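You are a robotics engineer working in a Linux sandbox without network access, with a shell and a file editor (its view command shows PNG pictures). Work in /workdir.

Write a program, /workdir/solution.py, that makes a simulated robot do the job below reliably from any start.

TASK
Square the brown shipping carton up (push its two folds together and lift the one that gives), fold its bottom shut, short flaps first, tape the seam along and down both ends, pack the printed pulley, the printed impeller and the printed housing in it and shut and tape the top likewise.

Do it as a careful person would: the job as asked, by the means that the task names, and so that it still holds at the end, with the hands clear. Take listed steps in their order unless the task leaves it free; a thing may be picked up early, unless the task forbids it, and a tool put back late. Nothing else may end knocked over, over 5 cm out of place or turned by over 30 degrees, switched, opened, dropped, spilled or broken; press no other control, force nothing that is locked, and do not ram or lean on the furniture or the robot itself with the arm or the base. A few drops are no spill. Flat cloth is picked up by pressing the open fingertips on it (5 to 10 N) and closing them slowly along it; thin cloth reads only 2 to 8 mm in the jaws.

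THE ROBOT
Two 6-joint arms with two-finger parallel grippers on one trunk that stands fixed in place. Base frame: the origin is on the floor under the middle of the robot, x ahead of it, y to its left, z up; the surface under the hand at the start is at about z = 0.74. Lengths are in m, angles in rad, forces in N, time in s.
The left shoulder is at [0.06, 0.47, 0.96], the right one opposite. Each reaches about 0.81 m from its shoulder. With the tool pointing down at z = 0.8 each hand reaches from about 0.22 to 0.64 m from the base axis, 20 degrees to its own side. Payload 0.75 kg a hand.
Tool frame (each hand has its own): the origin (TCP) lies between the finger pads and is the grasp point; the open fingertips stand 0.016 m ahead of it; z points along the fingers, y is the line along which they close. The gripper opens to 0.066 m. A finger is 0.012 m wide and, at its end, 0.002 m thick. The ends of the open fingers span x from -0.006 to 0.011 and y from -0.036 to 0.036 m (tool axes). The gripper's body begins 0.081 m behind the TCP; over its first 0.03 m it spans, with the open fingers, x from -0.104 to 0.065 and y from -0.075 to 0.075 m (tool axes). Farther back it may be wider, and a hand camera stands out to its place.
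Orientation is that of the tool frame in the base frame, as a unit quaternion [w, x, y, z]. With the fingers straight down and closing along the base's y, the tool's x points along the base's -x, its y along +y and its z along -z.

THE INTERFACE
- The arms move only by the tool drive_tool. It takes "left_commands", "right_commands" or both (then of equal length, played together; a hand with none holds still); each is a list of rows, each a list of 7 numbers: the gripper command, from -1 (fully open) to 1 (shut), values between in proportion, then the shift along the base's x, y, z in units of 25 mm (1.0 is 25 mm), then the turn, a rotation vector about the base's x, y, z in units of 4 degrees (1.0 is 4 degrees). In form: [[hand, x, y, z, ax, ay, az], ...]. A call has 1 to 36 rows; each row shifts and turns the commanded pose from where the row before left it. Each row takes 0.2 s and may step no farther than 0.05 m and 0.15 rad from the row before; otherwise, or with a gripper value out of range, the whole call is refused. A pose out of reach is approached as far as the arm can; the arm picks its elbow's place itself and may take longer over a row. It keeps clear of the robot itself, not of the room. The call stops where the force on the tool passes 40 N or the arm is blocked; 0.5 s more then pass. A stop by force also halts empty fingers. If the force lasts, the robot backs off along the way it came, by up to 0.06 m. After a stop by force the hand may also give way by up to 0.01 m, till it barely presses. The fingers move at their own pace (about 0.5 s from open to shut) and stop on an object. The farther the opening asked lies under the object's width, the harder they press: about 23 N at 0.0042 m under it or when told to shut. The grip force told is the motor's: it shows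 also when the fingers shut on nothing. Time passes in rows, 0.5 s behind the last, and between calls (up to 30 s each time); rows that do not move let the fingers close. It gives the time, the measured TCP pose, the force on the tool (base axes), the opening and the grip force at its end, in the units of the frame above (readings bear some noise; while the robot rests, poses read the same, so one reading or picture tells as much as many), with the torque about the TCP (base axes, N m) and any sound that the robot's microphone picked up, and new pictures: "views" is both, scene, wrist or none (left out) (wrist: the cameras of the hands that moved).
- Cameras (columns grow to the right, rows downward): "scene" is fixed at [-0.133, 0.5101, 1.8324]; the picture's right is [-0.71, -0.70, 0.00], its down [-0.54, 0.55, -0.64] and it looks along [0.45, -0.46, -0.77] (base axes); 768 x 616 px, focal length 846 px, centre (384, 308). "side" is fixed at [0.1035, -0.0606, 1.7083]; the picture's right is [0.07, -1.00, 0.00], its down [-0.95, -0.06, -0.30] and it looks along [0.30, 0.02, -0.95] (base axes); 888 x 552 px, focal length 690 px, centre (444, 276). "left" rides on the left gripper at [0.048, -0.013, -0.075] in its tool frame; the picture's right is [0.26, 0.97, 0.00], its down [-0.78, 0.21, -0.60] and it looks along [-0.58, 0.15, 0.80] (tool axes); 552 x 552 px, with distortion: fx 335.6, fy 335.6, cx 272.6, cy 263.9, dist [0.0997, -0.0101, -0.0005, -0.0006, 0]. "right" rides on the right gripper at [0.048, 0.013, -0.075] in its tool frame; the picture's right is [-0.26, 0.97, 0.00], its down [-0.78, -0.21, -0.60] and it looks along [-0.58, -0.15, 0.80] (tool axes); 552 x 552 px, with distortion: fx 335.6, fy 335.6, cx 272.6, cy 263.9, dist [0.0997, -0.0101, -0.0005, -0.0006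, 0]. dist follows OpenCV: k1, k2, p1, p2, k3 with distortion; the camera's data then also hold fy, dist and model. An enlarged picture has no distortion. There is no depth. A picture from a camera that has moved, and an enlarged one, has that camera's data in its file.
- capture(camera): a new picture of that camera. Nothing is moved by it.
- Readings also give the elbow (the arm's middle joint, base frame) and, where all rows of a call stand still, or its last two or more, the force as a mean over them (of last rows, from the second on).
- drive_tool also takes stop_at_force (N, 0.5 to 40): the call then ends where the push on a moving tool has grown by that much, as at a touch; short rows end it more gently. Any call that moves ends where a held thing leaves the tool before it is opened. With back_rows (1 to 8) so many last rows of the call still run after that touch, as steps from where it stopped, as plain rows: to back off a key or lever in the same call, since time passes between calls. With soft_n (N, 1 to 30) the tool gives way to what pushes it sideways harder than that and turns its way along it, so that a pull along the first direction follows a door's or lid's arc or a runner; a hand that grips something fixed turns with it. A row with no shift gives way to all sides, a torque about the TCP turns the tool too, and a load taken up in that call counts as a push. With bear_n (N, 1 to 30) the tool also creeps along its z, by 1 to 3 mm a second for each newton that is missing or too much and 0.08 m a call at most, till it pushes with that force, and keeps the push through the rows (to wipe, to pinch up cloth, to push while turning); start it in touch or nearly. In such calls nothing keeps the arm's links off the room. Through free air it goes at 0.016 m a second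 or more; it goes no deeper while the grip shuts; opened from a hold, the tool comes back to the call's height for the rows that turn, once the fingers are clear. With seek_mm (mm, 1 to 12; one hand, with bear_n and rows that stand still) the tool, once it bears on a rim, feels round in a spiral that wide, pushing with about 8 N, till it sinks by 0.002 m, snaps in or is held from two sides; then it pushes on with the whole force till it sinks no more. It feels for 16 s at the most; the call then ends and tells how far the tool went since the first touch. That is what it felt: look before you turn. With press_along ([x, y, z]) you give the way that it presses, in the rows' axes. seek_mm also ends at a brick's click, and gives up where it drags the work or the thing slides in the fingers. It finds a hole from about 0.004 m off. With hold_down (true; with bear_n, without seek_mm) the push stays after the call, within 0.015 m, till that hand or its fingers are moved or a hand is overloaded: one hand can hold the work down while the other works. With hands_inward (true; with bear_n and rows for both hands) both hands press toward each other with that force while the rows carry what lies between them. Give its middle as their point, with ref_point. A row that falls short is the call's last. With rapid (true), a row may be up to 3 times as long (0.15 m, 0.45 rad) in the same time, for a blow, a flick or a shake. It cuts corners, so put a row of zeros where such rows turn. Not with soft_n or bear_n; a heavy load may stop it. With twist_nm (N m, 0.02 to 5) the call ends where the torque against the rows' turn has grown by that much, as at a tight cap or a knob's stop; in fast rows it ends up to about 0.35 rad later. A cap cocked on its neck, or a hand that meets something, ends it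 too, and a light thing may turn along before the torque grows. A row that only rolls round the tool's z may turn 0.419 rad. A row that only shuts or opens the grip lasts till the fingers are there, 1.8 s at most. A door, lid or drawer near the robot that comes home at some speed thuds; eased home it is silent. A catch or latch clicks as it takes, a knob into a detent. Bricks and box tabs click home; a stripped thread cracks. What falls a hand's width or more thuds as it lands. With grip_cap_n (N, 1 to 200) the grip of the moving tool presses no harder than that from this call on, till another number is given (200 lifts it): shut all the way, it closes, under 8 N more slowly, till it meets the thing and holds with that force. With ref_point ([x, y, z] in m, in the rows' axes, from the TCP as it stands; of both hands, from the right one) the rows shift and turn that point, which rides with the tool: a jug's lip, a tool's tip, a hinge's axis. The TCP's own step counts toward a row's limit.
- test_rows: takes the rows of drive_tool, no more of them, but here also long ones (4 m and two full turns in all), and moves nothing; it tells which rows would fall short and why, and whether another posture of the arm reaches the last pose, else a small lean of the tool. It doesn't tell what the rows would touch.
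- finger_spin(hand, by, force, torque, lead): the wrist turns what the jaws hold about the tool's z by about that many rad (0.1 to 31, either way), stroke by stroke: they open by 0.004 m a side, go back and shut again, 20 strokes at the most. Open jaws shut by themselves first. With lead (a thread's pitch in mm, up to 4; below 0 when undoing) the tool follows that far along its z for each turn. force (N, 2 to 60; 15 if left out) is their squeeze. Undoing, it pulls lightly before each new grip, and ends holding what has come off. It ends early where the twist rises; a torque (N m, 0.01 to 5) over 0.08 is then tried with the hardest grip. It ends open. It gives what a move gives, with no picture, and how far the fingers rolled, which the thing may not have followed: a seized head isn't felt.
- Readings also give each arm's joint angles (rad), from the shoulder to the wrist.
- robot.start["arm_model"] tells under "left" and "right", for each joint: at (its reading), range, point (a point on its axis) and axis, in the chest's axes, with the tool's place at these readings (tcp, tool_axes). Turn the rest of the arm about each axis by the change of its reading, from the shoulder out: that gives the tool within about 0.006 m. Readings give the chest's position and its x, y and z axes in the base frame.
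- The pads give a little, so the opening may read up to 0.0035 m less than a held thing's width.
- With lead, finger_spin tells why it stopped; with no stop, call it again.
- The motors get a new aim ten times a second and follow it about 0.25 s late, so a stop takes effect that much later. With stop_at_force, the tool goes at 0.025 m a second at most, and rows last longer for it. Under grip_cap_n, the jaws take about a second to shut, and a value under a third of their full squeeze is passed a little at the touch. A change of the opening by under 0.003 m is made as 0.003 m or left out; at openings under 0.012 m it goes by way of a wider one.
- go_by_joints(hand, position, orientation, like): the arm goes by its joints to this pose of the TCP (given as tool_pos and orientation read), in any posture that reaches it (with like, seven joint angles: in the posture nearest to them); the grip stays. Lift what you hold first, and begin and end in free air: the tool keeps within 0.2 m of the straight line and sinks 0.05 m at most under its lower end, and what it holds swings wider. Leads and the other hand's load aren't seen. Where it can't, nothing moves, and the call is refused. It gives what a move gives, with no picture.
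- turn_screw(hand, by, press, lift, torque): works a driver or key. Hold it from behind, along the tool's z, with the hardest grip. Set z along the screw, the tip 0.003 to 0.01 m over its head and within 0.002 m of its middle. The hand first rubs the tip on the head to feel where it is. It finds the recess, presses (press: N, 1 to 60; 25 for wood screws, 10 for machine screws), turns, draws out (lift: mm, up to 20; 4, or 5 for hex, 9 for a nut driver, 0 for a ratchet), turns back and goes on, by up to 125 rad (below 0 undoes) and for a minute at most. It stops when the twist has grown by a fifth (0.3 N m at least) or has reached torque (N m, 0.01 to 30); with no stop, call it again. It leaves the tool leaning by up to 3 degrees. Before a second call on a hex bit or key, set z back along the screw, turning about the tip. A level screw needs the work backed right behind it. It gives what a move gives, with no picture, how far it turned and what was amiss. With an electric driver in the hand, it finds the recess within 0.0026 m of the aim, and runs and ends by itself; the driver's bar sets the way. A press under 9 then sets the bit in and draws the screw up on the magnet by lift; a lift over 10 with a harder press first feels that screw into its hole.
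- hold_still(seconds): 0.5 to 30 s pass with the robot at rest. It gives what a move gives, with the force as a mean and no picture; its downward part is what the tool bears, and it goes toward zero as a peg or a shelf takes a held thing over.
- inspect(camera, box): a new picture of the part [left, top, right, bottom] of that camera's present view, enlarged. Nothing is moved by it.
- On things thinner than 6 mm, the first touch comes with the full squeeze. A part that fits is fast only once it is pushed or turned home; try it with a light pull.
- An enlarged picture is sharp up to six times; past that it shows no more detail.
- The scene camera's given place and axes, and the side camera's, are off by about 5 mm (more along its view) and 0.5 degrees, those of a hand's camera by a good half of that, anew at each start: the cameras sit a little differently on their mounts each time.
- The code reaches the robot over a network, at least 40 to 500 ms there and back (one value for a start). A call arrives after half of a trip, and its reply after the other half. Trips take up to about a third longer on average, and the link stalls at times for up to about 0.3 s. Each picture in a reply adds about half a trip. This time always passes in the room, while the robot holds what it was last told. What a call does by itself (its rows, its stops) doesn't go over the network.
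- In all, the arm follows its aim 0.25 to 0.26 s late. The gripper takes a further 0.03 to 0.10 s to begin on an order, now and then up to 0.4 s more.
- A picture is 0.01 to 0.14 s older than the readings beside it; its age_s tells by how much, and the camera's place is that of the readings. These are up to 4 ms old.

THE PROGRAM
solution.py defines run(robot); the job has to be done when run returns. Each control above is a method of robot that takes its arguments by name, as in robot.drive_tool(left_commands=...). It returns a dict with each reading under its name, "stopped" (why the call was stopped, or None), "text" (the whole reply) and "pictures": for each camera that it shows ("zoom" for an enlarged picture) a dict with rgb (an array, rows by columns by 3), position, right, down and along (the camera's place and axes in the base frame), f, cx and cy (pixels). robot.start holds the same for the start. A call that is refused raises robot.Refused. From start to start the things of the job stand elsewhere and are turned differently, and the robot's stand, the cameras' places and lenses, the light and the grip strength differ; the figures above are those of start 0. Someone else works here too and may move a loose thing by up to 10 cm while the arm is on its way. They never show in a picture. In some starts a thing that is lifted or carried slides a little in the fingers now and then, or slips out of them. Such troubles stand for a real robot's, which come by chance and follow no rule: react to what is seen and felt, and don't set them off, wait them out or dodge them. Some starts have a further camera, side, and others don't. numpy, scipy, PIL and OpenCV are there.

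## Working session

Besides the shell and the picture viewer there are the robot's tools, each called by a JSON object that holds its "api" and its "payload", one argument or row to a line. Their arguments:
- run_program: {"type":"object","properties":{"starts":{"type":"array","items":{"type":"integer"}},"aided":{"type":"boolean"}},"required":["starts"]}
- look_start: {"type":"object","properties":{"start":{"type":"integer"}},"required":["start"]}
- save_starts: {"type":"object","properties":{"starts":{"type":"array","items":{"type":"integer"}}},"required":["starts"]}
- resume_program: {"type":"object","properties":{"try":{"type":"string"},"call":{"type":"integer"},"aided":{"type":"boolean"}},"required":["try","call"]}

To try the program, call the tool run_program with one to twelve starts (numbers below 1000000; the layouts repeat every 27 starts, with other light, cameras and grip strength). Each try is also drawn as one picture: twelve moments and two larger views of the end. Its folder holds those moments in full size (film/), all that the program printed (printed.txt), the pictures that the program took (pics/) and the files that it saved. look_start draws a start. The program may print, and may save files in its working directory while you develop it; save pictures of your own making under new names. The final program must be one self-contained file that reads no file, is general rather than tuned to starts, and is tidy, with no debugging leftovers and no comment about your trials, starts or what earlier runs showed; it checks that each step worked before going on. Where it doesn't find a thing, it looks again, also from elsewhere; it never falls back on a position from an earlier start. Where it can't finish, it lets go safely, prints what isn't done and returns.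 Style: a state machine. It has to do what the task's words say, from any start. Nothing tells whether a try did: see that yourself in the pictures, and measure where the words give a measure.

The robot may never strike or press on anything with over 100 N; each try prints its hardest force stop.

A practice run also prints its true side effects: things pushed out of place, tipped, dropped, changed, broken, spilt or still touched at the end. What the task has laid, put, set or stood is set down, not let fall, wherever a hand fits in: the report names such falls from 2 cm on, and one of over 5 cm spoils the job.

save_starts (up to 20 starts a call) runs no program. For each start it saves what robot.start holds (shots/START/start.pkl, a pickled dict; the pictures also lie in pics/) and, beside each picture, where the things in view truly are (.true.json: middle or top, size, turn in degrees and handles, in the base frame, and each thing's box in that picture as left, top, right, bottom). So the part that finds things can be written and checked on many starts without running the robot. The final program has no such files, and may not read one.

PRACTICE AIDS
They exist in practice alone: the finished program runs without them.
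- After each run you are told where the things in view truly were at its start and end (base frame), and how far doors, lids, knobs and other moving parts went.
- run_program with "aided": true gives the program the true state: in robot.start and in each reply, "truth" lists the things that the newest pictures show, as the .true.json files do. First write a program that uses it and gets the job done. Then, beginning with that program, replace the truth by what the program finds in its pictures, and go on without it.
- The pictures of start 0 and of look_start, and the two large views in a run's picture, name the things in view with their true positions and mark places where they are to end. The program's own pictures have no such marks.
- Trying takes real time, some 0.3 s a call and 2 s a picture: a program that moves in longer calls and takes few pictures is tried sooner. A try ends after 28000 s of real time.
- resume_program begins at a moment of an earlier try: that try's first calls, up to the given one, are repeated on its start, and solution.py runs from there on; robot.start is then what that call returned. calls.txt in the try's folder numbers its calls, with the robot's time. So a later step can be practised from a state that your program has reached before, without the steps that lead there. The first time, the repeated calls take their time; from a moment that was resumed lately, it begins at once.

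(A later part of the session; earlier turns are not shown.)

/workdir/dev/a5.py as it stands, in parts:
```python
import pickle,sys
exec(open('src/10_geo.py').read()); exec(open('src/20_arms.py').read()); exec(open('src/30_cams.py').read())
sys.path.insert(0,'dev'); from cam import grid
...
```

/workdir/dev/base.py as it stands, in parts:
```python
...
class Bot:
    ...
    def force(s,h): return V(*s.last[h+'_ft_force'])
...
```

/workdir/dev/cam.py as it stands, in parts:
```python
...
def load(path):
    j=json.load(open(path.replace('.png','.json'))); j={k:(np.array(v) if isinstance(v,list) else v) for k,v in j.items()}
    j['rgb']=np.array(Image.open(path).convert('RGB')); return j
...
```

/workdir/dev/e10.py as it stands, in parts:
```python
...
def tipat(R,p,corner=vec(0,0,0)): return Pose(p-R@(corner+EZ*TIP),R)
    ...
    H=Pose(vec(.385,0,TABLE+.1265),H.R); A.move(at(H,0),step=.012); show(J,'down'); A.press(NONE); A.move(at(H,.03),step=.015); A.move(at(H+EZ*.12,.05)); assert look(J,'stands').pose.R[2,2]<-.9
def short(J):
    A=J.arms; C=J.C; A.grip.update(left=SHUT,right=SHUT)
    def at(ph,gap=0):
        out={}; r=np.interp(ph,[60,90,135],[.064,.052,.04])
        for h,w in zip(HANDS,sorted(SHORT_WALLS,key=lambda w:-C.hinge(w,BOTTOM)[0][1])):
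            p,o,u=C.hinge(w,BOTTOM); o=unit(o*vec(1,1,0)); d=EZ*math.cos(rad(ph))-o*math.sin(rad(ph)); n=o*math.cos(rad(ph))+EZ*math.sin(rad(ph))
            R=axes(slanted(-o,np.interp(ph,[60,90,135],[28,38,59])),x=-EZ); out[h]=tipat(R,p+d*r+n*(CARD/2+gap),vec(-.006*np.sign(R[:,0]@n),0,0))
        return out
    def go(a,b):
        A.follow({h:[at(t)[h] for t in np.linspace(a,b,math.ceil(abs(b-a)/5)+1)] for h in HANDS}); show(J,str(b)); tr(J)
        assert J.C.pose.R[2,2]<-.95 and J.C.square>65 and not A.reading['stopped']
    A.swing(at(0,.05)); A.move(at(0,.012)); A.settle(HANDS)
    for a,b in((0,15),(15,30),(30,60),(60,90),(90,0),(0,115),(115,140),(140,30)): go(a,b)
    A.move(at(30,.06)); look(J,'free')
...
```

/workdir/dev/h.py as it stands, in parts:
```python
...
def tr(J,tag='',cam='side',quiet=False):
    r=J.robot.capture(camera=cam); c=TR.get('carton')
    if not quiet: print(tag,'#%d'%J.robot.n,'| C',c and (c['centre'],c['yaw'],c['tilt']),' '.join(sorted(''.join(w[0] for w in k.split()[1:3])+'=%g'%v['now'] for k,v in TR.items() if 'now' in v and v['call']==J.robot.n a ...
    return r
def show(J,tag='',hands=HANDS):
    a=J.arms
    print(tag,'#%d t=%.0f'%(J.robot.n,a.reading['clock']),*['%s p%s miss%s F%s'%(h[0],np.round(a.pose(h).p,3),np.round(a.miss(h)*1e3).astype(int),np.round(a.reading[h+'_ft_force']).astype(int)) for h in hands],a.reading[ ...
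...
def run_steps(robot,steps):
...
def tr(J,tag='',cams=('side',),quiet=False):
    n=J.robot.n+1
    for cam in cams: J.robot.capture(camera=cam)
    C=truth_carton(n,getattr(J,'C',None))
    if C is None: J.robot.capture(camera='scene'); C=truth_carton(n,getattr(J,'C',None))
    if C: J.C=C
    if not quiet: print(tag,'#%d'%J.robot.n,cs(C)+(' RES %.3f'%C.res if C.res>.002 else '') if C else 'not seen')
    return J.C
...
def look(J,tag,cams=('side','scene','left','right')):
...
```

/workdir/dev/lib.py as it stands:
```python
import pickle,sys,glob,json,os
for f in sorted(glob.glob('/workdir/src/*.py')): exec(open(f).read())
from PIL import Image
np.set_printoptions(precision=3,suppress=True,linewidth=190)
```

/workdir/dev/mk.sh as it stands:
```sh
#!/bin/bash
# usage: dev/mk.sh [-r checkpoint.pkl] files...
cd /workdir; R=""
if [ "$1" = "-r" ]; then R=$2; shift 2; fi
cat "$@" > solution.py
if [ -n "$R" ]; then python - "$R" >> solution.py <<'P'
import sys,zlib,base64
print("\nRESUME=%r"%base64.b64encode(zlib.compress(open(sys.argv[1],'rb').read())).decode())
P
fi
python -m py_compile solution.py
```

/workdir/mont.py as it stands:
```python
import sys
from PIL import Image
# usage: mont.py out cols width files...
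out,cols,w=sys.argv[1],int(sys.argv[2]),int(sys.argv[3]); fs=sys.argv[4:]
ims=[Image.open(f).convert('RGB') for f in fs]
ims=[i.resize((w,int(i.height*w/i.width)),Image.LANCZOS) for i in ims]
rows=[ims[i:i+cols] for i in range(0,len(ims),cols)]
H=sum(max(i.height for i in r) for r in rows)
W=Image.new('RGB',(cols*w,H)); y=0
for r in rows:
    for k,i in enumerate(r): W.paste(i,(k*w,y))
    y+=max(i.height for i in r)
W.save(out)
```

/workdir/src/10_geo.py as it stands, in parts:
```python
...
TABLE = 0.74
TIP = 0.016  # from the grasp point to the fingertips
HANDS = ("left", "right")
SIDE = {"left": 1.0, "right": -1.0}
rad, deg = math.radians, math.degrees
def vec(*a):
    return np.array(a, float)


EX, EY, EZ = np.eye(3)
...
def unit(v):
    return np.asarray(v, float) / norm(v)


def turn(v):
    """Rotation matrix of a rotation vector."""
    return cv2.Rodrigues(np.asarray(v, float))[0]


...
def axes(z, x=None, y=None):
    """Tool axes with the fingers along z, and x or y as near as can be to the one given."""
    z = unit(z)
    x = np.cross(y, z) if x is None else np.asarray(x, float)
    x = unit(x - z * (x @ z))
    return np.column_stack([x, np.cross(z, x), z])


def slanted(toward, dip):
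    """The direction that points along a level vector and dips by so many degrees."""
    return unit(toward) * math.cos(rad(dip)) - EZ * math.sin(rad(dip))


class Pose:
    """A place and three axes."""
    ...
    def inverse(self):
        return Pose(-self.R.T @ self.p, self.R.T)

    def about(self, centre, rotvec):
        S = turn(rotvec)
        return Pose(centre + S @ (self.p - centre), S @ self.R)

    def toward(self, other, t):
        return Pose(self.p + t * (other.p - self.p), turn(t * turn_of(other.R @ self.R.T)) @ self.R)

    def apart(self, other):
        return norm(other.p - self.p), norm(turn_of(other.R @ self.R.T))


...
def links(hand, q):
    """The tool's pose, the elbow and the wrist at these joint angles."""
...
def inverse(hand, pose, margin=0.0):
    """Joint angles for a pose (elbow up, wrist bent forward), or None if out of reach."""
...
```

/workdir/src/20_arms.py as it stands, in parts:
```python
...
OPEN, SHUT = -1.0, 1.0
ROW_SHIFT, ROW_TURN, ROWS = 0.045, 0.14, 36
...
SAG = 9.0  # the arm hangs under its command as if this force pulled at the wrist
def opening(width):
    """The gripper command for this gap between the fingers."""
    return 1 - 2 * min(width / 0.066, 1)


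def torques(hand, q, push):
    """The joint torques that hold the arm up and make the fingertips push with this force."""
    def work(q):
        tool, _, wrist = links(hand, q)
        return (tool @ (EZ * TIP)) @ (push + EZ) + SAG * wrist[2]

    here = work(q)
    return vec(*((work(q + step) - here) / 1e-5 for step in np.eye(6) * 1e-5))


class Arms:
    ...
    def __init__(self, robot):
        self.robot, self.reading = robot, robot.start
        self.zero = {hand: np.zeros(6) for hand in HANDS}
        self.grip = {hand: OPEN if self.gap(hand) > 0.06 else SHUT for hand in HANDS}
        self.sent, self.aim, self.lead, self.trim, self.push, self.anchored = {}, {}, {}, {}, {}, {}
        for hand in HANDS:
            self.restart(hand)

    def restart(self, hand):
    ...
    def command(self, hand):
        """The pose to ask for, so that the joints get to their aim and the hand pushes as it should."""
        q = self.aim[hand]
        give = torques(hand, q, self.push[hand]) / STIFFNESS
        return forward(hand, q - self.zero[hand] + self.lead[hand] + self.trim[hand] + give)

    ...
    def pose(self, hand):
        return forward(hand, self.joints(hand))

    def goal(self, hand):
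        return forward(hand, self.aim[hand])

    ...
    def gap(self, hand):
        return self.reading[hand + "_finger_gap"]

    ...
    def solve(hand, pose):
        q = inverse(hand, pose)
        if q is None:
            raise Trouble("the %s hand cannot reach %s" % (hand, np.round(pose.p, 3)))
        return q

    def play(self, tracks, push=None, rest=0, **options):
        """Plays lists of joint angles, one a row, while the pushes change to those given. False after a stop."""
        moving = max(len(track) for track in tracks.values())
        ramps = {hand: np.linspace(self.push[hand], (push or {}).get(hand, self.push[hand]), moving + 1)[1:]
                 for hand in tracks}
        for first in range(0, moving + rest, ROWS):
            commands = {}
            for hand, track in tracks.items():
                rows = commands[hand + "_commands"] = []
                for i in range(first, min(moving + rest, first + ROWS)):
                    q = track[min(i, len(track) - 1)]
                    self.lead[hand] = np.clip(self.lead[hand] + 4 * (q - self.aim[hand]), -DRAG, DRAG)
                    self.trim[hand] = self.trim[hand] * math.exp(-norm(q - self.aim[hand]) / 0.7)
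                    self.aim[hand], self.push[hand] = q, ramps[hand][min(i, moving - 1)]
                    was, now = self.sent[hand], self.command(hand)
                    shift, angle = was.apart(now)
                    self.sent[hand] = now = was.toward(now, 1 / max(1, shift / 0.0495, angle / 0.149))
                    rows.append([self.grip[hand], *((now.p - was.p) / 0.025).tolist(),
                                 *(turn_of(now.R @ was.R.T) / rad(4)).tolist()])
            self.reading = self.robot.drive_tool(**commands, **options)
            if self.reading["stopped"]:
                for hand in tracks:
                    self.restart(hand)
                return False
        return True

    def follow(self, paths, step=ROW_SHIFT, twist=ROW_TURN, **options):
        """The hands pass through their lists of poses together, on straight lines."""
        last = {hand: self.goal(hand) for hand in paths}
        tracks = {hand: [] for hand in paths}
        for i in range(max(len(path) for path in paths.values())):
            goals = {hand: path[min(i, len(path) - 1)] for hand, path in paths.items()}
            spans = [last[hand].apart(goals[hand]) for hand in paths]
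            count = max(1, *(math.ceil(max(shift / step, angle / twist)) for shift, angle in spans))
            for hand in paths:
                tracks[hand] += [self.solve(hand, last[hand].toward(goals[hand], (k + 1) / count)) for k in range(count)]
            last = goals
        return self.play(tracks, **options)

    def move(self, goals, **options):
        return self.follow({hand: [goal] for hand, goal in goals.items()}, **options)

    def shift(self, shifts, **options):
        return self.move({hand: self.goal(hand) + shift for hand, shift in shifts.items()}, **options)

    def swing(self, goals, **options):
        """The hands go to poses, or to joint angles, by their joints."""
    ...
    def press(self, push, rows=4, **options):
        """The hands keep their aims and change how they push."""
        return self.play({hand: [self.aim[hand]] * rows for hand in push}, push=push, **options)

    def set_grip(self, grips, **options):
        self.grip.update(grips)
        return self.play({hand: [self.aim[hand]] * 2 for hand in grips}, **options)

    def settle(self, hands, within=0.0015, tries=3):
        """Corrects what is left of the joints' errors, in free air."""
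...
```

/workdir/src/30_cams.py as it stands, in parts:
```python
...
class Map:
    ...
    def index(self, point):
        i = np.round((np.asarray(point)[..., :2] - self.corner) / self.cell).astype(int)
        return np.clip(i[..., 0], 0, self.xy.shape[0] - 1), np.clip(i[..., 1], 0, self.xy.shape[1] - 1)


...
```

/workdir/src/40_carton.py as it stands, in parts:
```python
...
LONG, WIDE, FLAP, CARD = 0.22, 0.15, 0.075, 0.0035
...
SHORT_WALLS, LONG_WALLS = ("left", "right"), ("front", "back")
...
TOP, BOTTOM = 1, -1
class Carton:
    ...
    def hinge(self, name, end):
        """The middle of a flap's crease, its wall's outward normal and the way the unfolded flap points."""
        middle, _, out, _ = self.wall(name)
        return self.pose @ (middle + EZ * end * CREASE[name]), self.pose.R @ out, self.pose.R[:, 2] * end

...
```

```bash
cd /workdir
ls runs/003_start0/pics runs/004_start0/pics pics | head -60; cat dev/cam.py
```

```text
pics:
hand.png
m.png

runs/003_start0/pics:
000_left.json
000_left.png
000_right.json
000_right.png
000_scene.json
000_scene.png
000_side.json
000_side.png
001_left.json
001_left.png
001_right.json
001_right.png
001_scene.json
001_scene.png
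002_zoom.json
002_zoom.png
003_zoom.json
003_zoom.png
004_zoom.json
004_zoom.png
005_zoom.json
005_zoom.png
006_right.json
006_right.png
006_scene.json
006_scene.png
007_zoom.json
007_zoom.png

runs/004_start0/pics:
000_left.json
000_left.png
000_right.json
000_right.png
000_scene.json
000_scene.png
000_side.json
000_side.png
015_right.json
015_right.png
016_zoom.json
016_zoom.png
019_right.json
019_right.png
020_zoom.json
020_zoom.png
022_right.json
022_right.png
025_right.json
025_right.png
026_zoom.json
026_zoom.png
028_zoom.json
028_zoom.png
029_zoom.json
import json,numpy as np,cv2
from PIL import Image
def load(path):
    j=json.load(open(path.replace('.png','.json'))); j={k:(np.array(v) if isinstance(v,list) else v) for k,v in j.items()}
    j['rgb']=np.array(Image.open(path).convert('RGB')); return j
def proj(c,P):
    d=np.asarray(P,float)-c['position']; x=d@c['right']/(d@c['along']); y=d@c['down']/(d@c['along'])
    if c.get('dist') is not None:
        k1,k2,p1,p2,k3=c['dist']; r=x*x+y*y; g=1+k1*r+k2*r*r+k3*r**3
        x,y=x*g+2*p1*x*y+p2*(r+2*x*x),y*g+p1*(r+2*y*y)+2*p2*x*y
    return np.stack([c['cx']+c['f']*x,c['cy']+c.get('fy',c['f'])*y],-1)
def ortho(c,o,u,v,ur,vr,res):
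    U,Vv=np.meshgrid(np.arange(ur[0],ur[1],res),np.arange(vr[1],vr[0],-res))
    P=o+U[...,None]*u+Vv[...,None]*v; m=proj(c,P).astype(np.float32)
    return cv2.remap(c['rgb'],m[...,0]-.5,m[...,1]-.5,cv2.INTER_LINEAR)
def grid(im,ur,vr,res,st=.01):
    im=im.copy()
    for a in np.arange(np.ceil(ur[0]/st)*st,ur[1],st):
        x=int(round((a-ur[0])/res)); k=int(round(a/st))
        im[:,x]=(im[:,x]*(.5 if k%5==0 else .8)+(127 if k%5==0 else 50)).astype(np.uint8)
        if k%2==0: cv2.putText(im,str(int(round(a*1000))),(x+1,10),0,.35,(255,255,0),1)
    for a in np.arange(np.ceil(vr[0]/st)*st,vr[1],st):
        y=min(im.shape[0]-1,int(round((vr[1]-a)/res))); k=int(round(a/st))
        im[y]=(im[y]*(.5 if k%5==0 else .8)+(127 if k%5==0 else 50)).astype(np.uint8)
        if k%2==0: cv2.putText(im,str(int(round(a*1000))),(1,y-1),0,.35,(255,255,0),1)
    return im
```

```bash
cd /workdir && ls runs/004_start0/pics/*.png | tr '\n' ' '; python mont.py pics/m.png 3 480 runs/004_start0/pics/015_right.png runs/004_start0/pics/019_right.png runs/004_start0/pics/020_zoom.png runs/004_start0/pics/022_right.png runs/004_start0/pics/026_zoom.png runs/003_start0/pics/002_zoom.png
```

```text
runs/004_start0/pics/000_left.png runs/004_start0/pics/000_right.png runs/004_start0/pics/000_scene.png runs/004_start0/pics/000_side.png runs/004_start0/pics/015_right.png runs/004_start0/pics/016_zoom.png runs/004_start0/pics/019_right.png runs/004_start0/pics/020_zoom.png runs/004_start0/pics/022_right.png runs/004_start0/pics/025_right.png runs/004_start0/pics/026_zoom.png runs/004_start0/pics/028_zoom.png runs/004_start0/pics/029_zoom.png runs/004_start0/pics/030_zoom.png runs/004_start0/pics/031_zoom.png 
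```

View /workdir/pics/m.png

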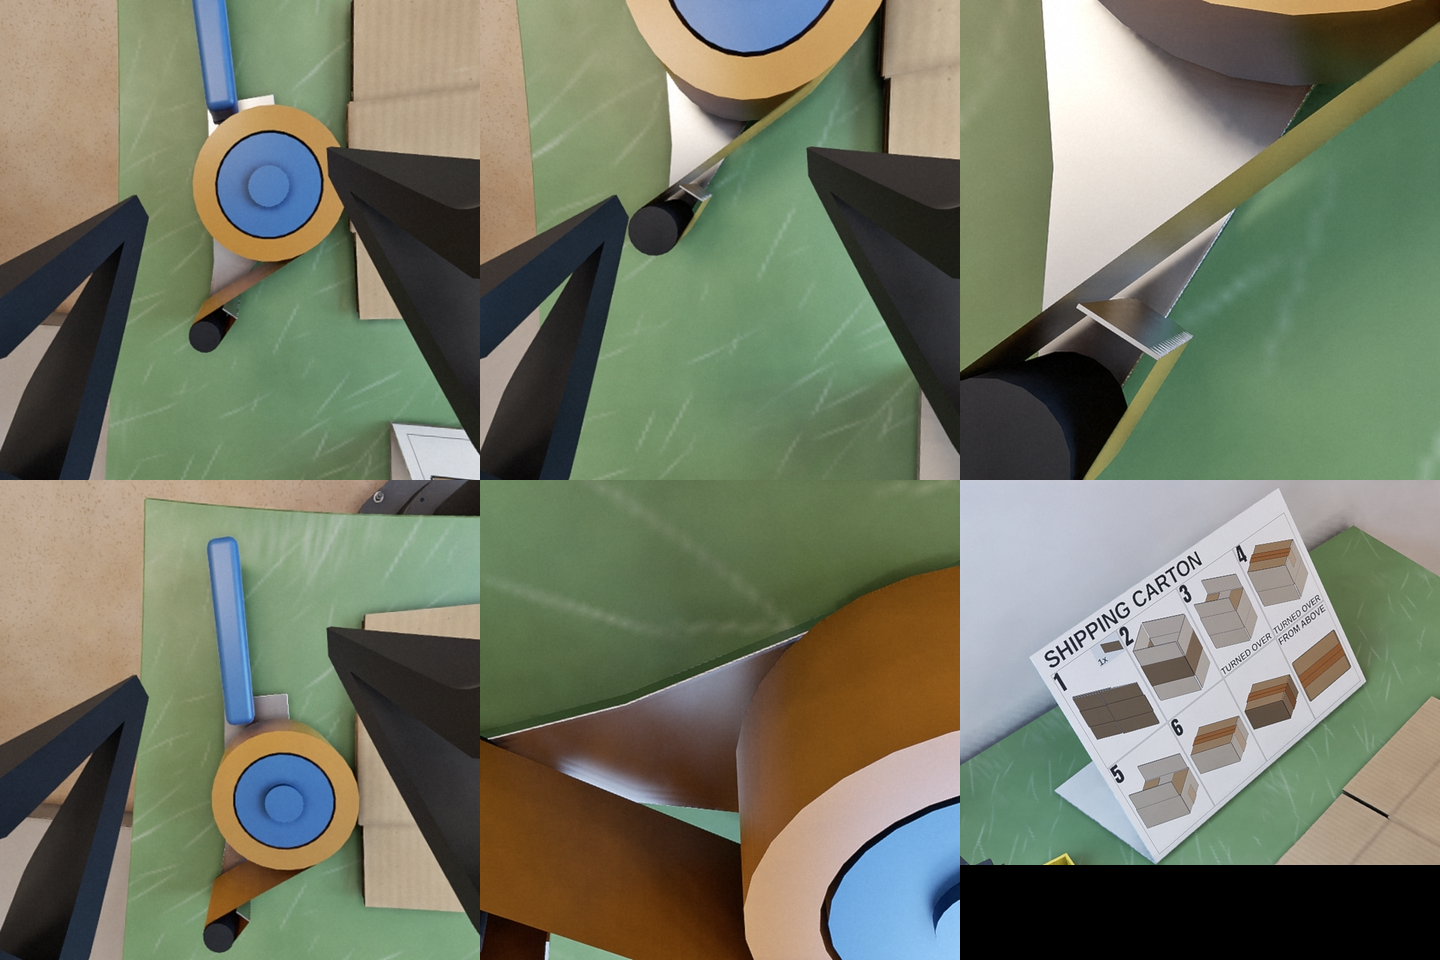

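```bash
cd /workdir && cat > dev/r1.py <<'P'
exec(open('dev/lib.py').read())
np.set_printoptions(precision=3,suppress=True,linewidth=200)
def gun_in_hand(dip,u=-.05,flip=1):
    # tool pose in the gun frame (origin: table level under bbox centre)
    return Pose(vec(u,-.0185,.022),axes(slanted(EX,dip),y=flip*EY))
ROLLER=vec(.142,-.051,.029)
def gun_at(p,al):
    u=-EZ*math.cos(rad(al))-EX*math.sin(rad(al)); v=EX*math.cos(rad(al))-EZ*math.sin(rad(al)); R=np.column_stack([u,v,np.cross(u,v)])
    return Pose(p-R@ROLLER,R)
print(gun_at(vec(0,0,0),0).R)
for dip in(90,70,55,40):
  for flip in(1,-1):
    G=gun_in_hand(dip,flip=flip)
    pk=[inverse('right',Pose(vec(x,y,TABLE),turn(EZ*rad(a)))@G,.05) is not None for x,y,a in((.42,-.45,11),(.54,-.58,-3),(.42,-.38,4),(.41,-.47,25),(.47,-.68,0))]
    for top in(.92,.846):
      out=[]
      for x0,y0 in((.385,0),(.385,-.05),(.385,-.1),(.41,-.1)):
        ps=[(x0+.14,top-.055,-15),(x0+.125,top+.012,-15),(x0-.11,top+.012,-45),(x0-.126,top-.055,-50),(x0-.135,top-.055,-20)]
        qs=[inverse('right',gun_at(vec(x,y0,z),al)@G,.03) for x,z,al in ps]
        out.append(''.join('.' if q is None else 'Y' for q in qs))
      print(dip,flip,top,pk.count(True),out, np.degrees(qs[1]).round() if qs[1] is not None else '', np.degrees(qs[3]).round() if qs[3] is not None else '')
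P
python dev/r1.py
```

```text
[[-0.  1.  0.]
 [-0.  0. -1.]
 [-1.  0.  0.]]
90 1 0.92 5 ['YYYYY', 'YYYYY', 'YYYYY', 'YYYYY'] [21. 29. 74. 95. 69. 61.] [ 61.  -4. 151. 146.  61. -32.]
90 1 0.846 5 ['YYYYY', 'YYYYY', 'YYYYY', 'YYYYY'] [21. 34. 81. 99. 71. 49.] [ 61.  16. 152. 151.  79. -44.]
90 -1 0.92 5 ['YYYYY', 'YYYYY', 'YYYYY', 'YY.YY'] [  21.   29.   74.   95.   69. -119.] [ 61.  -4. 151. 146.  61. 148.]
90 -1 0.846 5 ['YYYY.', 'YYYY.', 'YYYY.', 'YYYY.'] [  21.   34.   81.   99.   71. -131.] [ 61.  16. 152. 151.  79. 136.]
70 1 0.92 5 ['YYYYY', 'YYYYY', 'YYYYY', 'YYY.Y'] [23. 24. 69. 70. 62. 81.] 
70 1 0.846 5 ['YYYYY', 'YY.YY', 'YY.YY', 'YYY.Y'] [23. 27. 79. 77. 58. 67.] 
70 -1 0.92 5 ['YYYYY', 'YYYYY', 'YYYYY', 'YYY.Y'] [ 23.  24.  69.  70.  62. -99.] 
70 -1 0.846 5 ['YYYY.', 'YY.YY', 'YY.YY', 'YYY.Y'] [  23.   27.   79.   77.   58. -113.] 
55 1 0.92 3 ['YYYYY', 'YYYYY', 'YYYYY', 'YYYYY'] [27. 24. 60. 48. 64. 99.] [  87.  -17.  143. -116.   27. -106.]
55 1 0.846 3 ['YYYYY', 'YYYYY', 'YYYYY', 'YYYYY'] [27. 25. 74. 55. 55. 86.] [  87.   -3.  149. -141.   39.  -78.]
55 -1 0.92 5 ['YYYYY', 'YYYYY', 'YYYYY', 'YYYYY'] [ 27.  24.  60.  48.  64. -81.] [  87.  -17.  143. -116.   27.   74.]
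55 -1 0.846 5 ['YYYYY', 'YYYYY', 'YYYYY', 'YYYYY'] [ 27.  25.  74.  55.  55. -94.] [  87.   -3.  149. -141.   39.  102.]
40 1 0.92 2 ['Y.YYY', 'YYYYY', 'YYYYY', 'YYYYY'] [ 31.  29.  46.  28.  73. 115.] [  95.  -13.  134.  -80.   40. -137.]
40 1 0.846 2 ['YYYYY', 'YYYYY', 'YYYYY', 'YYYYY'] [ 31.  26.  65.  32.  59. 106.] [  95.   -2.  140. -100.   40. -110.]
40 -1 0.92 5 ['Y.YYY', 'YYYYY', 'YYYYY', 'YYYYY'] [ 31.  29.  46.  28.  73. -65.] [ 95. -13. 134. -80.  40.  43.]
40 -1 0.846 5 ['YYYYY', 'YYYYY', 'YYYYY', 'YYYYY'] [ 31.  26.  65.  32.  59. -74.] [  95.   -2.  140. -100.   40.   70.]
```

```bash
cd /workdir && python - <<'P'
s=open('src/20_arms.py').read()
s=s.replace('''def torques(hand, q, push):
    """The joint torques that hold the arm up and make the fingertips push with this force."""
    def work(q):
        tool, _, wrist = links(hand, q)
        return (tool @ (EZ * TIP)) @ (push + EZ) + SAG * wrist[2]
''','''def torques(hand, q, push, contact, weight, centre):
    """The joint torques that hold up the arm and a weight and make the contact point push with this force."""
    def work(q):
        tool, _, wrist = links(hand, q)
        return (tool @ contact) @ push + (tool @ centre)[2] * weight + tool.p[2] + SAG * wrist[2]
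''')
s=s.replace('''        self.sent, self.aim, self.lead, self.trim, self.push, self.anchored = {}, {}, {}, {}, {}, {}
''','''        self.sent, self.aim, self.lead, self.trim, self.push, self.anchored = {}, {}, {}, {}, {}, {}
        self.contact = {hand: EZ * TIP for hand in HANDS}
        self.load = {hand: (0.0, np.zeros(3)) for hand in HANDS}
''')
s=s.replace("torques(hand, q, self.push[hand])","torques(hand, q, self.push[hand], self.contact[hand], *self.load[hand])")
open('src/20_arms.py','w').write(s)
s=open('dev/e10.py').read()
b=s.index('def run')
s=s[:b]+'''def ends(C,walls,end,key): return sorted((C.hinge(w,end) for w in walls),key=key)
def yaw(J):
    A=J.arms; C=J.C; p,o,u=ends(C,LONG_WALLS,BOTTOM,lambda h:-h[0][0])[0]; al=np.cross(EZ,o)
    P=Pose(p+EZ*.06-al*.03,axes(slanted(al,60),x=-EZ)); A.grip['right']=opening(.04)
    A.swing({'right':P+EZ*.07}); A.move({'right':P},step=.02); A.set_grip({'right':SHUT}); print('gap',A.gap('right'))
    ang=-math.pi/2-math.atan2(o[1],o[0]); d=(vec(.385,-.03,0)-C.pose.p)*vec(1,1,0)
    A.follow({'right':[P.about(C.pose.p,EZ*ang*t)+d*t for t in np.linspace(0,1,20)]}); show(J,'turned',['right'])
    A.set_grip({'right':opening(.04)}); A.shift({'right':EZ*.06}); look(J,'yawed')
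def long(J):
    A=J.arms; C=J.C; A.grip.update(left=SHUT,right=SHUT); H=dict(zip(HANDS,ends(C,LONG_WALLS,BOTTOM,lambda h:-h[0][1])))
    def at(h,ph,r=.064,gap=0,dip=22):
        p,o,u=H[h]; o=unit(o*vec(1,1,0)); al=SIDE[h]*np.cross(o,EZ); d=EZ*math.cos(rad(ph))-o*math.sin(rad(ph)); n=o*math.cos(rad(ph))+EZ*math.sin(rad(ph))
        R=axes(slanted(-o,dip),x=-EZ); return tipat(R,p-al*.03+d*r+n*(CARD/2+gap),vec(-.006*np.sign(R[:,0]@n),0,0))
    def go(a,b):
        A.follow({h:[at(h,t) for t in np.linspace(a,b,math.ceil(abs(b-a)/5)+1)] for h in HANDS}); show(J,str(b)); tr(J)
        assert J.C.pose.R[2,2]<-.95 and J.C.square>65 and not A.reading['stopped']
    A.swing({h:at(h,0,gap=.05) for h in HANDS}); A.move({h:at(h,0,gap=.012) for h in HANDS}); A.settle(HANDS)
    for a,b in((0,20),(20,40),(40,70)): go(a,b)
    A.move({'right':at('right',90,.048),'left':at('left',70)},step=.005,push={'right':-EZ*11}); show(J,'right down'); tr(J)
    A.follow({'left':[at('left',90,.089,.022),at('left',90,.089)]},step=.005); show(J,'left down'); tr(J)
    A.press({'left':-EZ*16,'right':EZ*0}); A.move({'right':at('right',90,.0,.08)}); show(J,'right off'); tr(J,cams=('side','scene'))
'''+'def run(robot): run_steps(robot,[calibrate,clear,drag,stage1,stand,short,yaw,long])\n'
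open('dev/e10.py','w').write(s)
P
dev/mk.sh -r runs/027_start15/ck_121_short.pkl src/*.py dev/h.py dev/e10.py
```

```text
(no output)
```

{"api": "resume_program", "payload": {
  "try": "027_start15",
  "call": 121,
  "aided": true
}}

```text
start 15: the program ran to its end; ended at 216 s after 20 calls; force stops 0; side effects: order carton back bottom is still touched; order carton front bottom is still touched; picture: runs/028_start15/film.png
truly, at the start (base frame, m): brown shipping carton middle [0.37, -0.095, 0.742], turned -90.0 degrees; printed pulley middle [0.282, 0.121, 0.755], turned -2.0 degrees; brown shipping carton inside top [0.325, -0.095, 0.818], turned -90.0 degrees; printed impeller middle [0.585, 0.117, 0.754], turned 124.0 degrees; printed housing middle [0.429, 0.256, 0.757], turned -140.0 degrees; brown shipping carton left wall middle [0.37, -0.06, 0.748], turned to 2.0 degrees (shut 90.0, open 0.0); brown shipping carton left bottom flap middle [0.285, -0.06, 0.748], turned to 0.0 degrees (shut 90.0, open 0.0); brown shipping carton front bottom flap middle [0.281, -0.095, 0.742], turned to 0.0 degrees (shut 90.0, open 0.0); brown shipping carton back wall middle [0.37, -0.245, 0.751], turned to 178.0 degrees (shut 90.0, open 0.0); brown shipping carton back bottom flap middle [0.281, -0.245, 0.751], turned to 0.0 degrees (shut 90.0, open 0.0); brown shipping carton left top flap middle [0.455, -0.06, 0.748], turned to 0.0 degrees (shut 90.0, open 0.0); brown shipping carton front top flap middle [0.459, -0.095, 0.742], turned to 0.0 degrees (shut 90.0, open 0.0); brown shipping carton right wall middle [0.37, -0.28, 0.744], turned to 2.0 degrees (shut 90.0, open 0.0); brown shipping carton back top flap middle [0.459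, -0.245, 0.751], turned to 0.0 degrees (shut 90.0, open 0.0); brown shipping carton right bottom flap middle [0.285, -0.28, 0.744], turned to -0.0 degrees (shut 90.0, open 0.0); brown shipping carton right top flap middle [0.455, -0.28, 0.744], turned to -0.0 degrees (shut 90.0, open 0.0)
truly, at the end (base frame, m): brown shipping carton middle [0.384, 0.055, 0.866], turned 176.0 degrees; printed pulley middle [0.308, 0.424, 0.755], turned 60.0 degrees; brown shipping carton inside top [0.378, -0.021, 0.911], turned 176.0 degrees; printed impeller middle [0.585, 0.117, 0.754], turned 124.0 degrees; printed housing middle [0.324, 0.523, 0.757], turned 180.0 degrees; brown shipping carton back bottom flap middle [0.373, -0.094, 0.955], turned to 6.5 degrees (shut 90.0, open 0.0); brown shipping carton front bottom flap middle [0.384, 0.051, 0.955], turned to 6.2 degrees (shut 90.0, open 0.0); brown shipping carton back wall middle [0.373, -0.098, 0.866], turned to 90.0 degrees (shut 90.0, open 0.0); brown shipping carton left bottom flap middle [0.454, -0.027, 0.925], turned to 71.5 degrees (shut 90.0, open 0.0); brown shipping carton right bottom flap middle [0.303, -0.016, 0.927], turned to 69.1 degrees (shut 90.0, open 0.0); brown shipping carton back top flap middle [0.373, -0.098, 0.778], turned to -0.4 degrees (shut 90.0, open 0.0); brown shipping carton front top flap middle [0.384, 0.054, 0.778], turned to 2.4 degrees (shut 90.0, open 0.0); brown shipping carton right wall middle [0.267, -0.013, 0.866], turned to 90.0 degrees (shut 90.0, open 0.0); brown shipping carton left top flap middle [0.49, -0.03, 0.782], turned to 0.0 degrees (shut 90.0, open 0.0); brown shipping carton right top flap middle [0.267, -0.013, 0.782], turned to 0.0 degrees (shut 90.0,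 open 0.0); leaflet middle [0.739, -0.18, 0.873], turned -90.0 degrees
truly, parts that move: brown shipping carton left wall turns from 90 (shut) to 0 (open) degrees: 2 at the start, 2 to 90 on the way, 90 at the end; brown shipping carton left bottom flap turns from 90 (shut) to 0 (open) degrees: 0 at the start, 0 to 133.1 on the way, 71.5 at the end; brown shipping carton front bottom flap turns from 90 (shut) to 0 (open) degrees: 0 at the start, -1.5 to 7.9 on the way, 6.2 at the end; brown shipping carton back wall turns from 90 (shut) to 0 (open) degrees: 178 at the start, 90 to 178 on the way, 90 at the end; brown shipping carton back bottom flap turns from 90 (shut) to 0 (open) degrees: 0 at the start, -1.5 to 8.2 on the way, 6.5 at the end; brown shipping carton left top flap turns from 90 (shut) to 0 (open) degrees: 0 at the start, 0 to 0 on the way, 0 at the end; brown shipping carton front top flap turns from 90 (shut) to 0 (open) degrees: 0 at the start, -0.7 to 2.4 on the way, 2.4 at the end; brown shipping carton right wall turns from 90 (shut) to 0 (open) degrees: 2 at the start, 2 to 90 on the way, 90 at the end
gap 0.0024
turned #125 t=199 r p[ 0.353 -0.107  0.976] miss[ 1  0 -1] F[-4 -9 -2] 
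yawed #132 C[ 0.379 -0.031  0.866] x[ 1.    0.01 -0.  ] z[-0. -0. -1.] sq=87 bot(f,l,b,r)=[-1, 71, -1, 69] top=[1, 0, 0, 0]
20 #136 t=212 l p[0.366 0.055 0.977] miss[14 12 -2] F[-8 17  3] r p[ 0.359 -0.115  0.975] miss[ 13 -11  -4] F[ -8 -16   2] 
 #137 C[ 0.379 -0.027  0.866] x[ 1.   -0.02 -0.  ] z[-0.  0. -1.] sq=90 bot(f,l,b,r)=[8, 72, 8, 69] top=[1, 0, 0, 0]
40 #138 t=214 l p[0.396 0.055 0.974] miss[44 37 -5] F[-8 34  5] r p[ 0.383 -0.115  0.975] miss[ 38 -34  -4] F[ -8 -32   6] 
 #139 C[ 0.379 -0.026  0.866] x[ 1.   -0.02 -0.  ] z[-0.  0. -1.] sq=90 bot(f,l,b,r)=[8, 72, 8, 70] top=[2, 0, 0, 0]
70 #140 t=215 l p[0.418 0.06  0.96 ] miss[0 0 0] F[ 4 -2 -2] r p[ 0.396 -0.115  0.96 ] miss[0 0 0] F[ 4  1 -3] stopped in row 5 (left hand): the arm was blocked (hand on something outside); the commanded pose is now the measured one
 #141 C[ 0.379 -0.021  0.866] x[ 1.   -0.07 -0.  ] z[-0.  0. -1.] sq=90 bot(f,l,b,r)=[6, 72, 6, 69] top=[2, 0, 0, 0]
Traceback (most recent call last):
  File "solution.py", line 596, in run_steps
    s(J); ck(J,s.__name__)
    ~^^^
  File "solution.py", line 731, in long
    for a,b in((0,20),(20,40),(40,70)): go(a,b)
                                        ~~^^^^^
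  File "solution.py", line 729, in go
    assert J.C.pose.R[2,2]<-.95 and J.C.square>65 and not A.reading['stopped']
           ^^^^^^^^^^^^^^^^^^^^^^^^^^^^^^^^^^^^^^^^^^^^^^^^^^^^^^^^^^^^^^^^^^^
AssertionError
```

```bash
cd /workdir
cat > dev/e11.py <<'P'
def more(J):
    A=J.arms; C=J.C; A.grip.update(left=SHUT,right=SHUT)
    def at(h,ph,gap=0):
        r=np.interp(ph,[60,90,135,160],[.064,.052,.04,.036])
        p,o,u=dict(zip(HANDS,ends(C,SHORT_WALLS,BOTTOM,lambda h:-h[0][1])))[h]; o=unit(o*vec(1,1,0)); d=EZ*math.cos(rad(ph))-o*math.sin(rad(ph)); n=o*math.cos(rad(ph))+EZ*math.sin(rad(ph))
        R=axes(slanted(-o,np.interp(ph,[60,90,135,160],[28,38,59,70])),x=-EZ); return tipat(R,p+d*r+n*(CARD/2+gap),vec(-.006*np.sign(R[:,0]@n),0,0))
    def go(a,b,hs=HANDS):
        A.follow({h:[at(h,t) for t in np.linspace(a,b,math.ceil(abs(b-a)/5)+1)] for h in hs}); show(J,str(b)); tr(J)
    A.swing({h:at(h,50,.03) for h in HANDS}); go(55,140); go(140,152,['left']); go(152,164,['left']); go(164,50,['left'])
    J.robot.hold_still(seconds=30); tr(J,'held'); go(140,50,['right']); J.robot.hold_still(seconds=20); tr(J,'later')
def run(robot): run_steps(robot,[short,more])
P
dev/mk.sh -r runs/027_start15/ck_121_short.pkl src/*.py dev/h.py dev/e10.py dev/e11.py
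```

```text
(no output)
```

{"api": "resume_program", "payload": {
  "try": "027_start15",
  "call": 121,
  "aided": true
}}

```text
start 15: the program ran to its end; ended at 262 s after 15 calls; force stops 0; side effects: none; picture: runs/029_start15/film.png
truly, at the start (base frame, m): brown shipping carton middle [0.37, -0.095, 0.742], turned -90.0 degrees; printed pulley middle [0.282, 0.121, 0.755], turned -2.0 degrees; brown shipping carton inside top [0.325, -0.095, 0.818], turned -90.0 degrees; printed impeller middle [0.585, 0.117, 0.754], turned 124.0 degrees; printed housing middle [0.429, 0.256, 0.757], turned -140.0 degrees; brown shipping carton left wall middle [0.37, -0.06, 0.748], turned to 2.0 degrees (shut 90.0, open 0.0); brown shipping carton left bottom flap middle [0.285, -0.06, 0.748], turned to 0.0 degrees (shut 90.0, open 0.0); brown shipping carton front bottom flap middle [0.281, -0.095, 0.742], turned to 0.0 degrees (shut 90.0, open 0.0); brown shipping carton back wall middle [0.37, -0.245, 0.751], turned to 178.0 degrees (shut 90.0, open 0.0); brown shipping carton back bottom flap middle [0.281, -0.245, 0.751], turned to 0.0 degrees (shut 90.0, open 0.0); brown shipping carton left top flap middle [0.455, -0.06, 0.748], turned to 0.0 degrees (shut 90.0, open 0.0); brown shipping carton front top flap middle [0.459, -0.095, 0.742], turned to 0.0 degrees (shut 90.0, open 0.0); brown shipping carton right wall middle [0.37, -0.28, 0.744], turned to 2.0 degrees (shut 90.0, open 0.0); brown shipping carton back top flap middle [0.459, -0.245, 0.751], turned to 0.0 degrees (shut 90.0, open 0.0); brown shipping carton right bottom flap middle [0.285, -0.28, 0.744], turned to -0.0 degrees (shut 90.0, open 0.0); brown shipping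 carton right top flap middle [0.455, -0.28, 0.744], turned to -0.0 degrees (shut 90.0, open 0.0)
truly, at the end (base frame, m): brown shipping carton middle [0.301, -0.015, 0.866], turned -91.0 degrees; printed pulley middle [0.308, 0.424, 0.755], turned 60.0 degrees; brown shipping carton inside top [0.378, -0.016, 0.911], turned -91.0 degrees; printed impeller middle [0.585, 0.117, 0.754], turned 124.0 degrees; printed housing middle [0.324, 0.523, 0.757], turned 180.0 degrees; brown shipping carton right bottom flap middle [0.378, -0.093, 0.914], turned to 88.3 degrees (shut 90.0, open 0.0); brown shipping carton left bottom flap middle [0.378, 0.054, 0.916], turned to 85.3 degrees (shut 90.0, open 0.0); brown shipping carton back bottom flap middle [0.455, -0.025, 0.955], turned to -0.9 degrees (shut 90.0, open 0.0); brown shipping carton front bottom flap middle [0.301, -0.015, 0.955], turned to -1.4 degrees (shut 90.0, open 0.0); brown shipping carton left wall middle [0.381, 0.092, 0.866], turned to 87.4 degrees (shut 90.0, open 0.0); brown shipping carton right wall middle [0.376, -0.132, 0.866], turned to 87.4 degrees (shut 90.0, open 0.0); brown shipping carton back wall middle [0.455, -0.025, 0.866], turned to 92.6 degrees (shut 90.0, open 0.0); brown shipping carton left top flap middle [0.381, 0.092, 0.782], turned to 0.0 degrees (shut 90.0, open 0.0); brown shipping carton right top flap middle [0.375, -0.132, 0.782], turned to 0.0 degrees (shut 90.0, open 0.0); brown shipping carton back top flap middle [0.455, -0.025, 0.778], turned to 0.1 degrees (shut 90.0, open 0.0); brown shipping carton front top flap middle [0.302, -0.015, 0.778], turned to 1.1 degrees (shut 90.0, open 0.0)
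truly, parts that move: brown shipping carton left wall turns from 90 (shut) to 0 (open) degrees: 2 at the start, 2 to 93.3 on the way, 87.4 at the end; brown shipping carton left bottom flap turns from 90 (shut) to 0 (open) degrees: 0 at the start, 0 to 146.1 on the way, 85.3 at the end; brown shipping carton front bottom flap turns from 90 (shut) to 0 (open) degrees: 0 at the start, -1.8 to 0 on the way, -1.4 at the end; brown shipping carton back wall turns from 90 (shut) to 0 (open) degrees: 178 at the start, 86.7 to 178 on the way, 92.6 at the end; brown shipping carton back bottom flap turns from 90 (shut) to 0 (open) degrees: 0 at the start, -1 to 0 on the way, -0.9 at the end; brown shipping carton left top flap turns from 90 (shut) to 0 (open) degrees: 0 at the start, 0 to 0 on the way, 0 at the end; brown shipping carton front top flap turns from 90 (shut) to 0 (open) degrees: 0 at the start, 0 to 1.2 on the way, 1.1 at the end; brown shipping carton right wall turns from 90 (shut) to 0 (open) degrees: 2 at the start, 2 to 93.3 on the way, 87.4 at the end
140 #123 t=196 l p[0.376 0.087 0.905] miss[-2 -7  3] F[-7  4  2] r p[ 0.381 -0.077  0.907] miss[0 5 5] F[-6 -4  3] 
 #124 C[0.379 0.006 0.866] x[-0.  1. -0.] z[-0. -0. -1.] sq=88 bot(f,l,b,r)=[-2, 139, -1, 128] top=[1, 0, 0, 0]
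152 #125 t=197 l p[0.376 0.09  0.903] miss[-3 -9  5] F[-6  4  2] r p[ 0.38  -0.077  0.907] miss[0 5 5] F[-4 -3  2] 
 #126 C[0.379 0.008 0.866] x[-0.  1. -0.] z[-0. -0. -1.] sq=90 bot(f,l,b,r)=[-2, 144, -1, 130] top=[1, 0, 0, 0]
164 #127 t=199 l p[0.376 0.094 0.902] miss[ -3 -12   6] F[ 2 -8  4] r p[ 0.38  -0.077  0.906] miss[0 5 4] F[-4 -4  2] 
 #128 C[0.379 0.012 0.866] x[ 0.  1. -0.] z[ 0. -0. -1.] sq=93 bot(f,l,b,r)=[-2, 146, -1, 134] top=[1, 0, 0, 0]
50 #129 t=205 l p[0.375 0.08  0.965] miss[-2 -1 -3] F[ 8 -7 -4] r p[ 0.38  -0.078  0.906] miss[0 4 4] F[-3 -2  2] 
 #130 C[ 0.379 -0.015  0.866] x[0.01 1.   0.  ] z[ 0.  0. -1.] sq=87 bot(f,l,b,r)=[-2, 102, -1, 116] top=[1, 0, 0, 0]
held #132 C[ 0.379 -0.015  0.866] x[0.01 1.   0.  ] z[ 0.  0. -1.] sq=87 bot(f,l,b,r)=[-1, 99, -1, 118] top=[1, 0, 0, 0]
50 #133 t=241 l p[0.375 0.082 0.968] miss[-2  1 -1] F[ 1 -1 -2] r p[ 0.378 -0.069  0.966] miss[-3  1 -3] F[ 6  7 -3] 
 #134 C[ 0.378 -0.02   0.866] x[ 0.02  1.   -0.  ] z[-0. -0. -1.] sq=87 bot(f,l,b,r)=[-1, 85, -1, 88] top=[1, 0, 0, 0]
later #136 C[ 0.378 -0.02   0.866] x[ 0.02  1.   -0.  ] z[-0. -0. -1.] sq=87 bot(f,l,b,r)=[-1, 85, -1, 88] top=[1, 0, 0, 0]
```

```bash
cd /workdir
python - <<'P'
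s=open('src/20_arms.py').read()
s=s.replace('''        ramps = {hand: np.linspace(self.push[hand], (push or {}).get(hand, self.push[hand]), moving + 1)[1:]
                 for hand in tracks}
''','''        ramps = {hand: (push or {}).get(hand, self.push[hand]) for hand in tracks}
        ramps = {hand: ramp if np.ndim(ramp) == 2 else np.linspace(self.push[hand], ramp, moving + 1)[1:]
                 for hand, ramp in ramps.items()}
''')
a=s.index('    def follow('); b=s.index('    def move(')
s=s[:a]+'''    def follow(self, paths, step=ROW_SHIFT, twist=ROW_TURN, pushes=None, **options):
        """The hands pass through their lists of poses together, on straight lines, with a push for each pose."""
        last = {hand: self.goal(hand) for hand in paths}
        tracks, ramps = {hand: [] for hand in paths}, {hand: [self.push[hand]] for hand in pushes or ()}
        for i in range(max(len(path) for path in paths.values())):
            goals = {hand: path[min(i, len(path) - 1)] for hand, path in paths.items()}
            spans = [last[hand].apart(goals[hand]) for hand in paths]
            count = max(1, *(math.ceil(max(shift / step, angle / twist)) for shift, angle in spans))
            for hand in paths:
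                tracks[hand] += [self.solve(hand, last[hand].toward(goals[hand], (k + 1) / count)) for k in range(count)]
            for hand, ramp in ramps.items():
                ramp += list(np.linspace(ramp[-1], pushes[hand][i], count + 1)[1:])
            last = goals
        if pushes:
            options["push"] = {hand: ramp[1:] for hand, ramp in ramps.items()}
        return self.play(tracks, **options)

'''+s[b:]
open('src/20_arms.py','w').write(s)
s=open('dev/e10.py').read()
a=s.index('def short'); b=s.index('def ends')
s=s[:a]+'''def flapdirs(o,ph): return EZ*math.cos(rad(ph))-o*math.sin(rad(ph)), o*math.cos(rad(ph))+EZ*math.sin(rad(ph))
def short(J):
    A=J.arms; C=J.C; A.grip.update(left=OPEN,right=OPEN); H=dict(zip(HANDS,ends(C,SHORT_WALLS,BOTTOM,lambda h:-h[0][1])))
    def at(h,ph,gap=0,r=None):
        r=r or np.interp(ph,[50,90,150],[.062,.05,.046]); p,o,u=H[h]; o=unit(o*vec(1,1,0)); d,n=flapdirs(o,ph)
        R=axes(slanted(-o,np.interp(ph,[0,60,120,155],[55,69,69,80])),x=-np.cross(o,EZ)*SIDE[h]); s=np.sign(-R[:,1]@o)
        return tipat(R,p+d*r+n*(CARD/2+gap),vec(0,s*.034,0)),-n*.33/r*np.interp(ph,[0,50],[.5,1])
    def go(a,b,k=1,gap=0):
        ts=np.linspace(a,b,math.ceil(abs(b-a)/5)+1)
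        A.follow({h:[at(h,t,gap)[0] for t in ts] for h in HANDS},pushes={h:[at(h,t)[1]*k for t in ts] for h in HANDS}); show(J,str(b)); tr(J)
        assert J.C.pose.R[2,2]<-.95 and J.C.square>65 and not A.reading['stopped']
    for h in HANDS: A.contact[h]=at(h,90)[0].inverse()@(H[h][0]-unit(H[h][1])*.05)
    A.swing({h:at(h,0,.05)[0]+EZ*.03 for h in HANDS}); A.move({h:at(h,0,.012)[0] for h in HANDS}); A.settle(HANDS); A.move({h:at(h,0)[0] for h in HANDS},step=.006)
    for a,b in((0,45),(45,100),(100,153)): go(a,b)
    go(148,75,0)
    for h in HANDS: A.contact[h]=EZ*TIP
    A.shift({h:EZ*.1+H[h][1]*.04 for h in HANDS}); look(J,'free')
'''+s[b:]
open('dev/e10.py','w').write(s)
P
dev/mk.sh -r runs/026_start15/ck_095_stand.pkl src/*.py dev/h.py dev/e10.py
```

```text
(no output)
```

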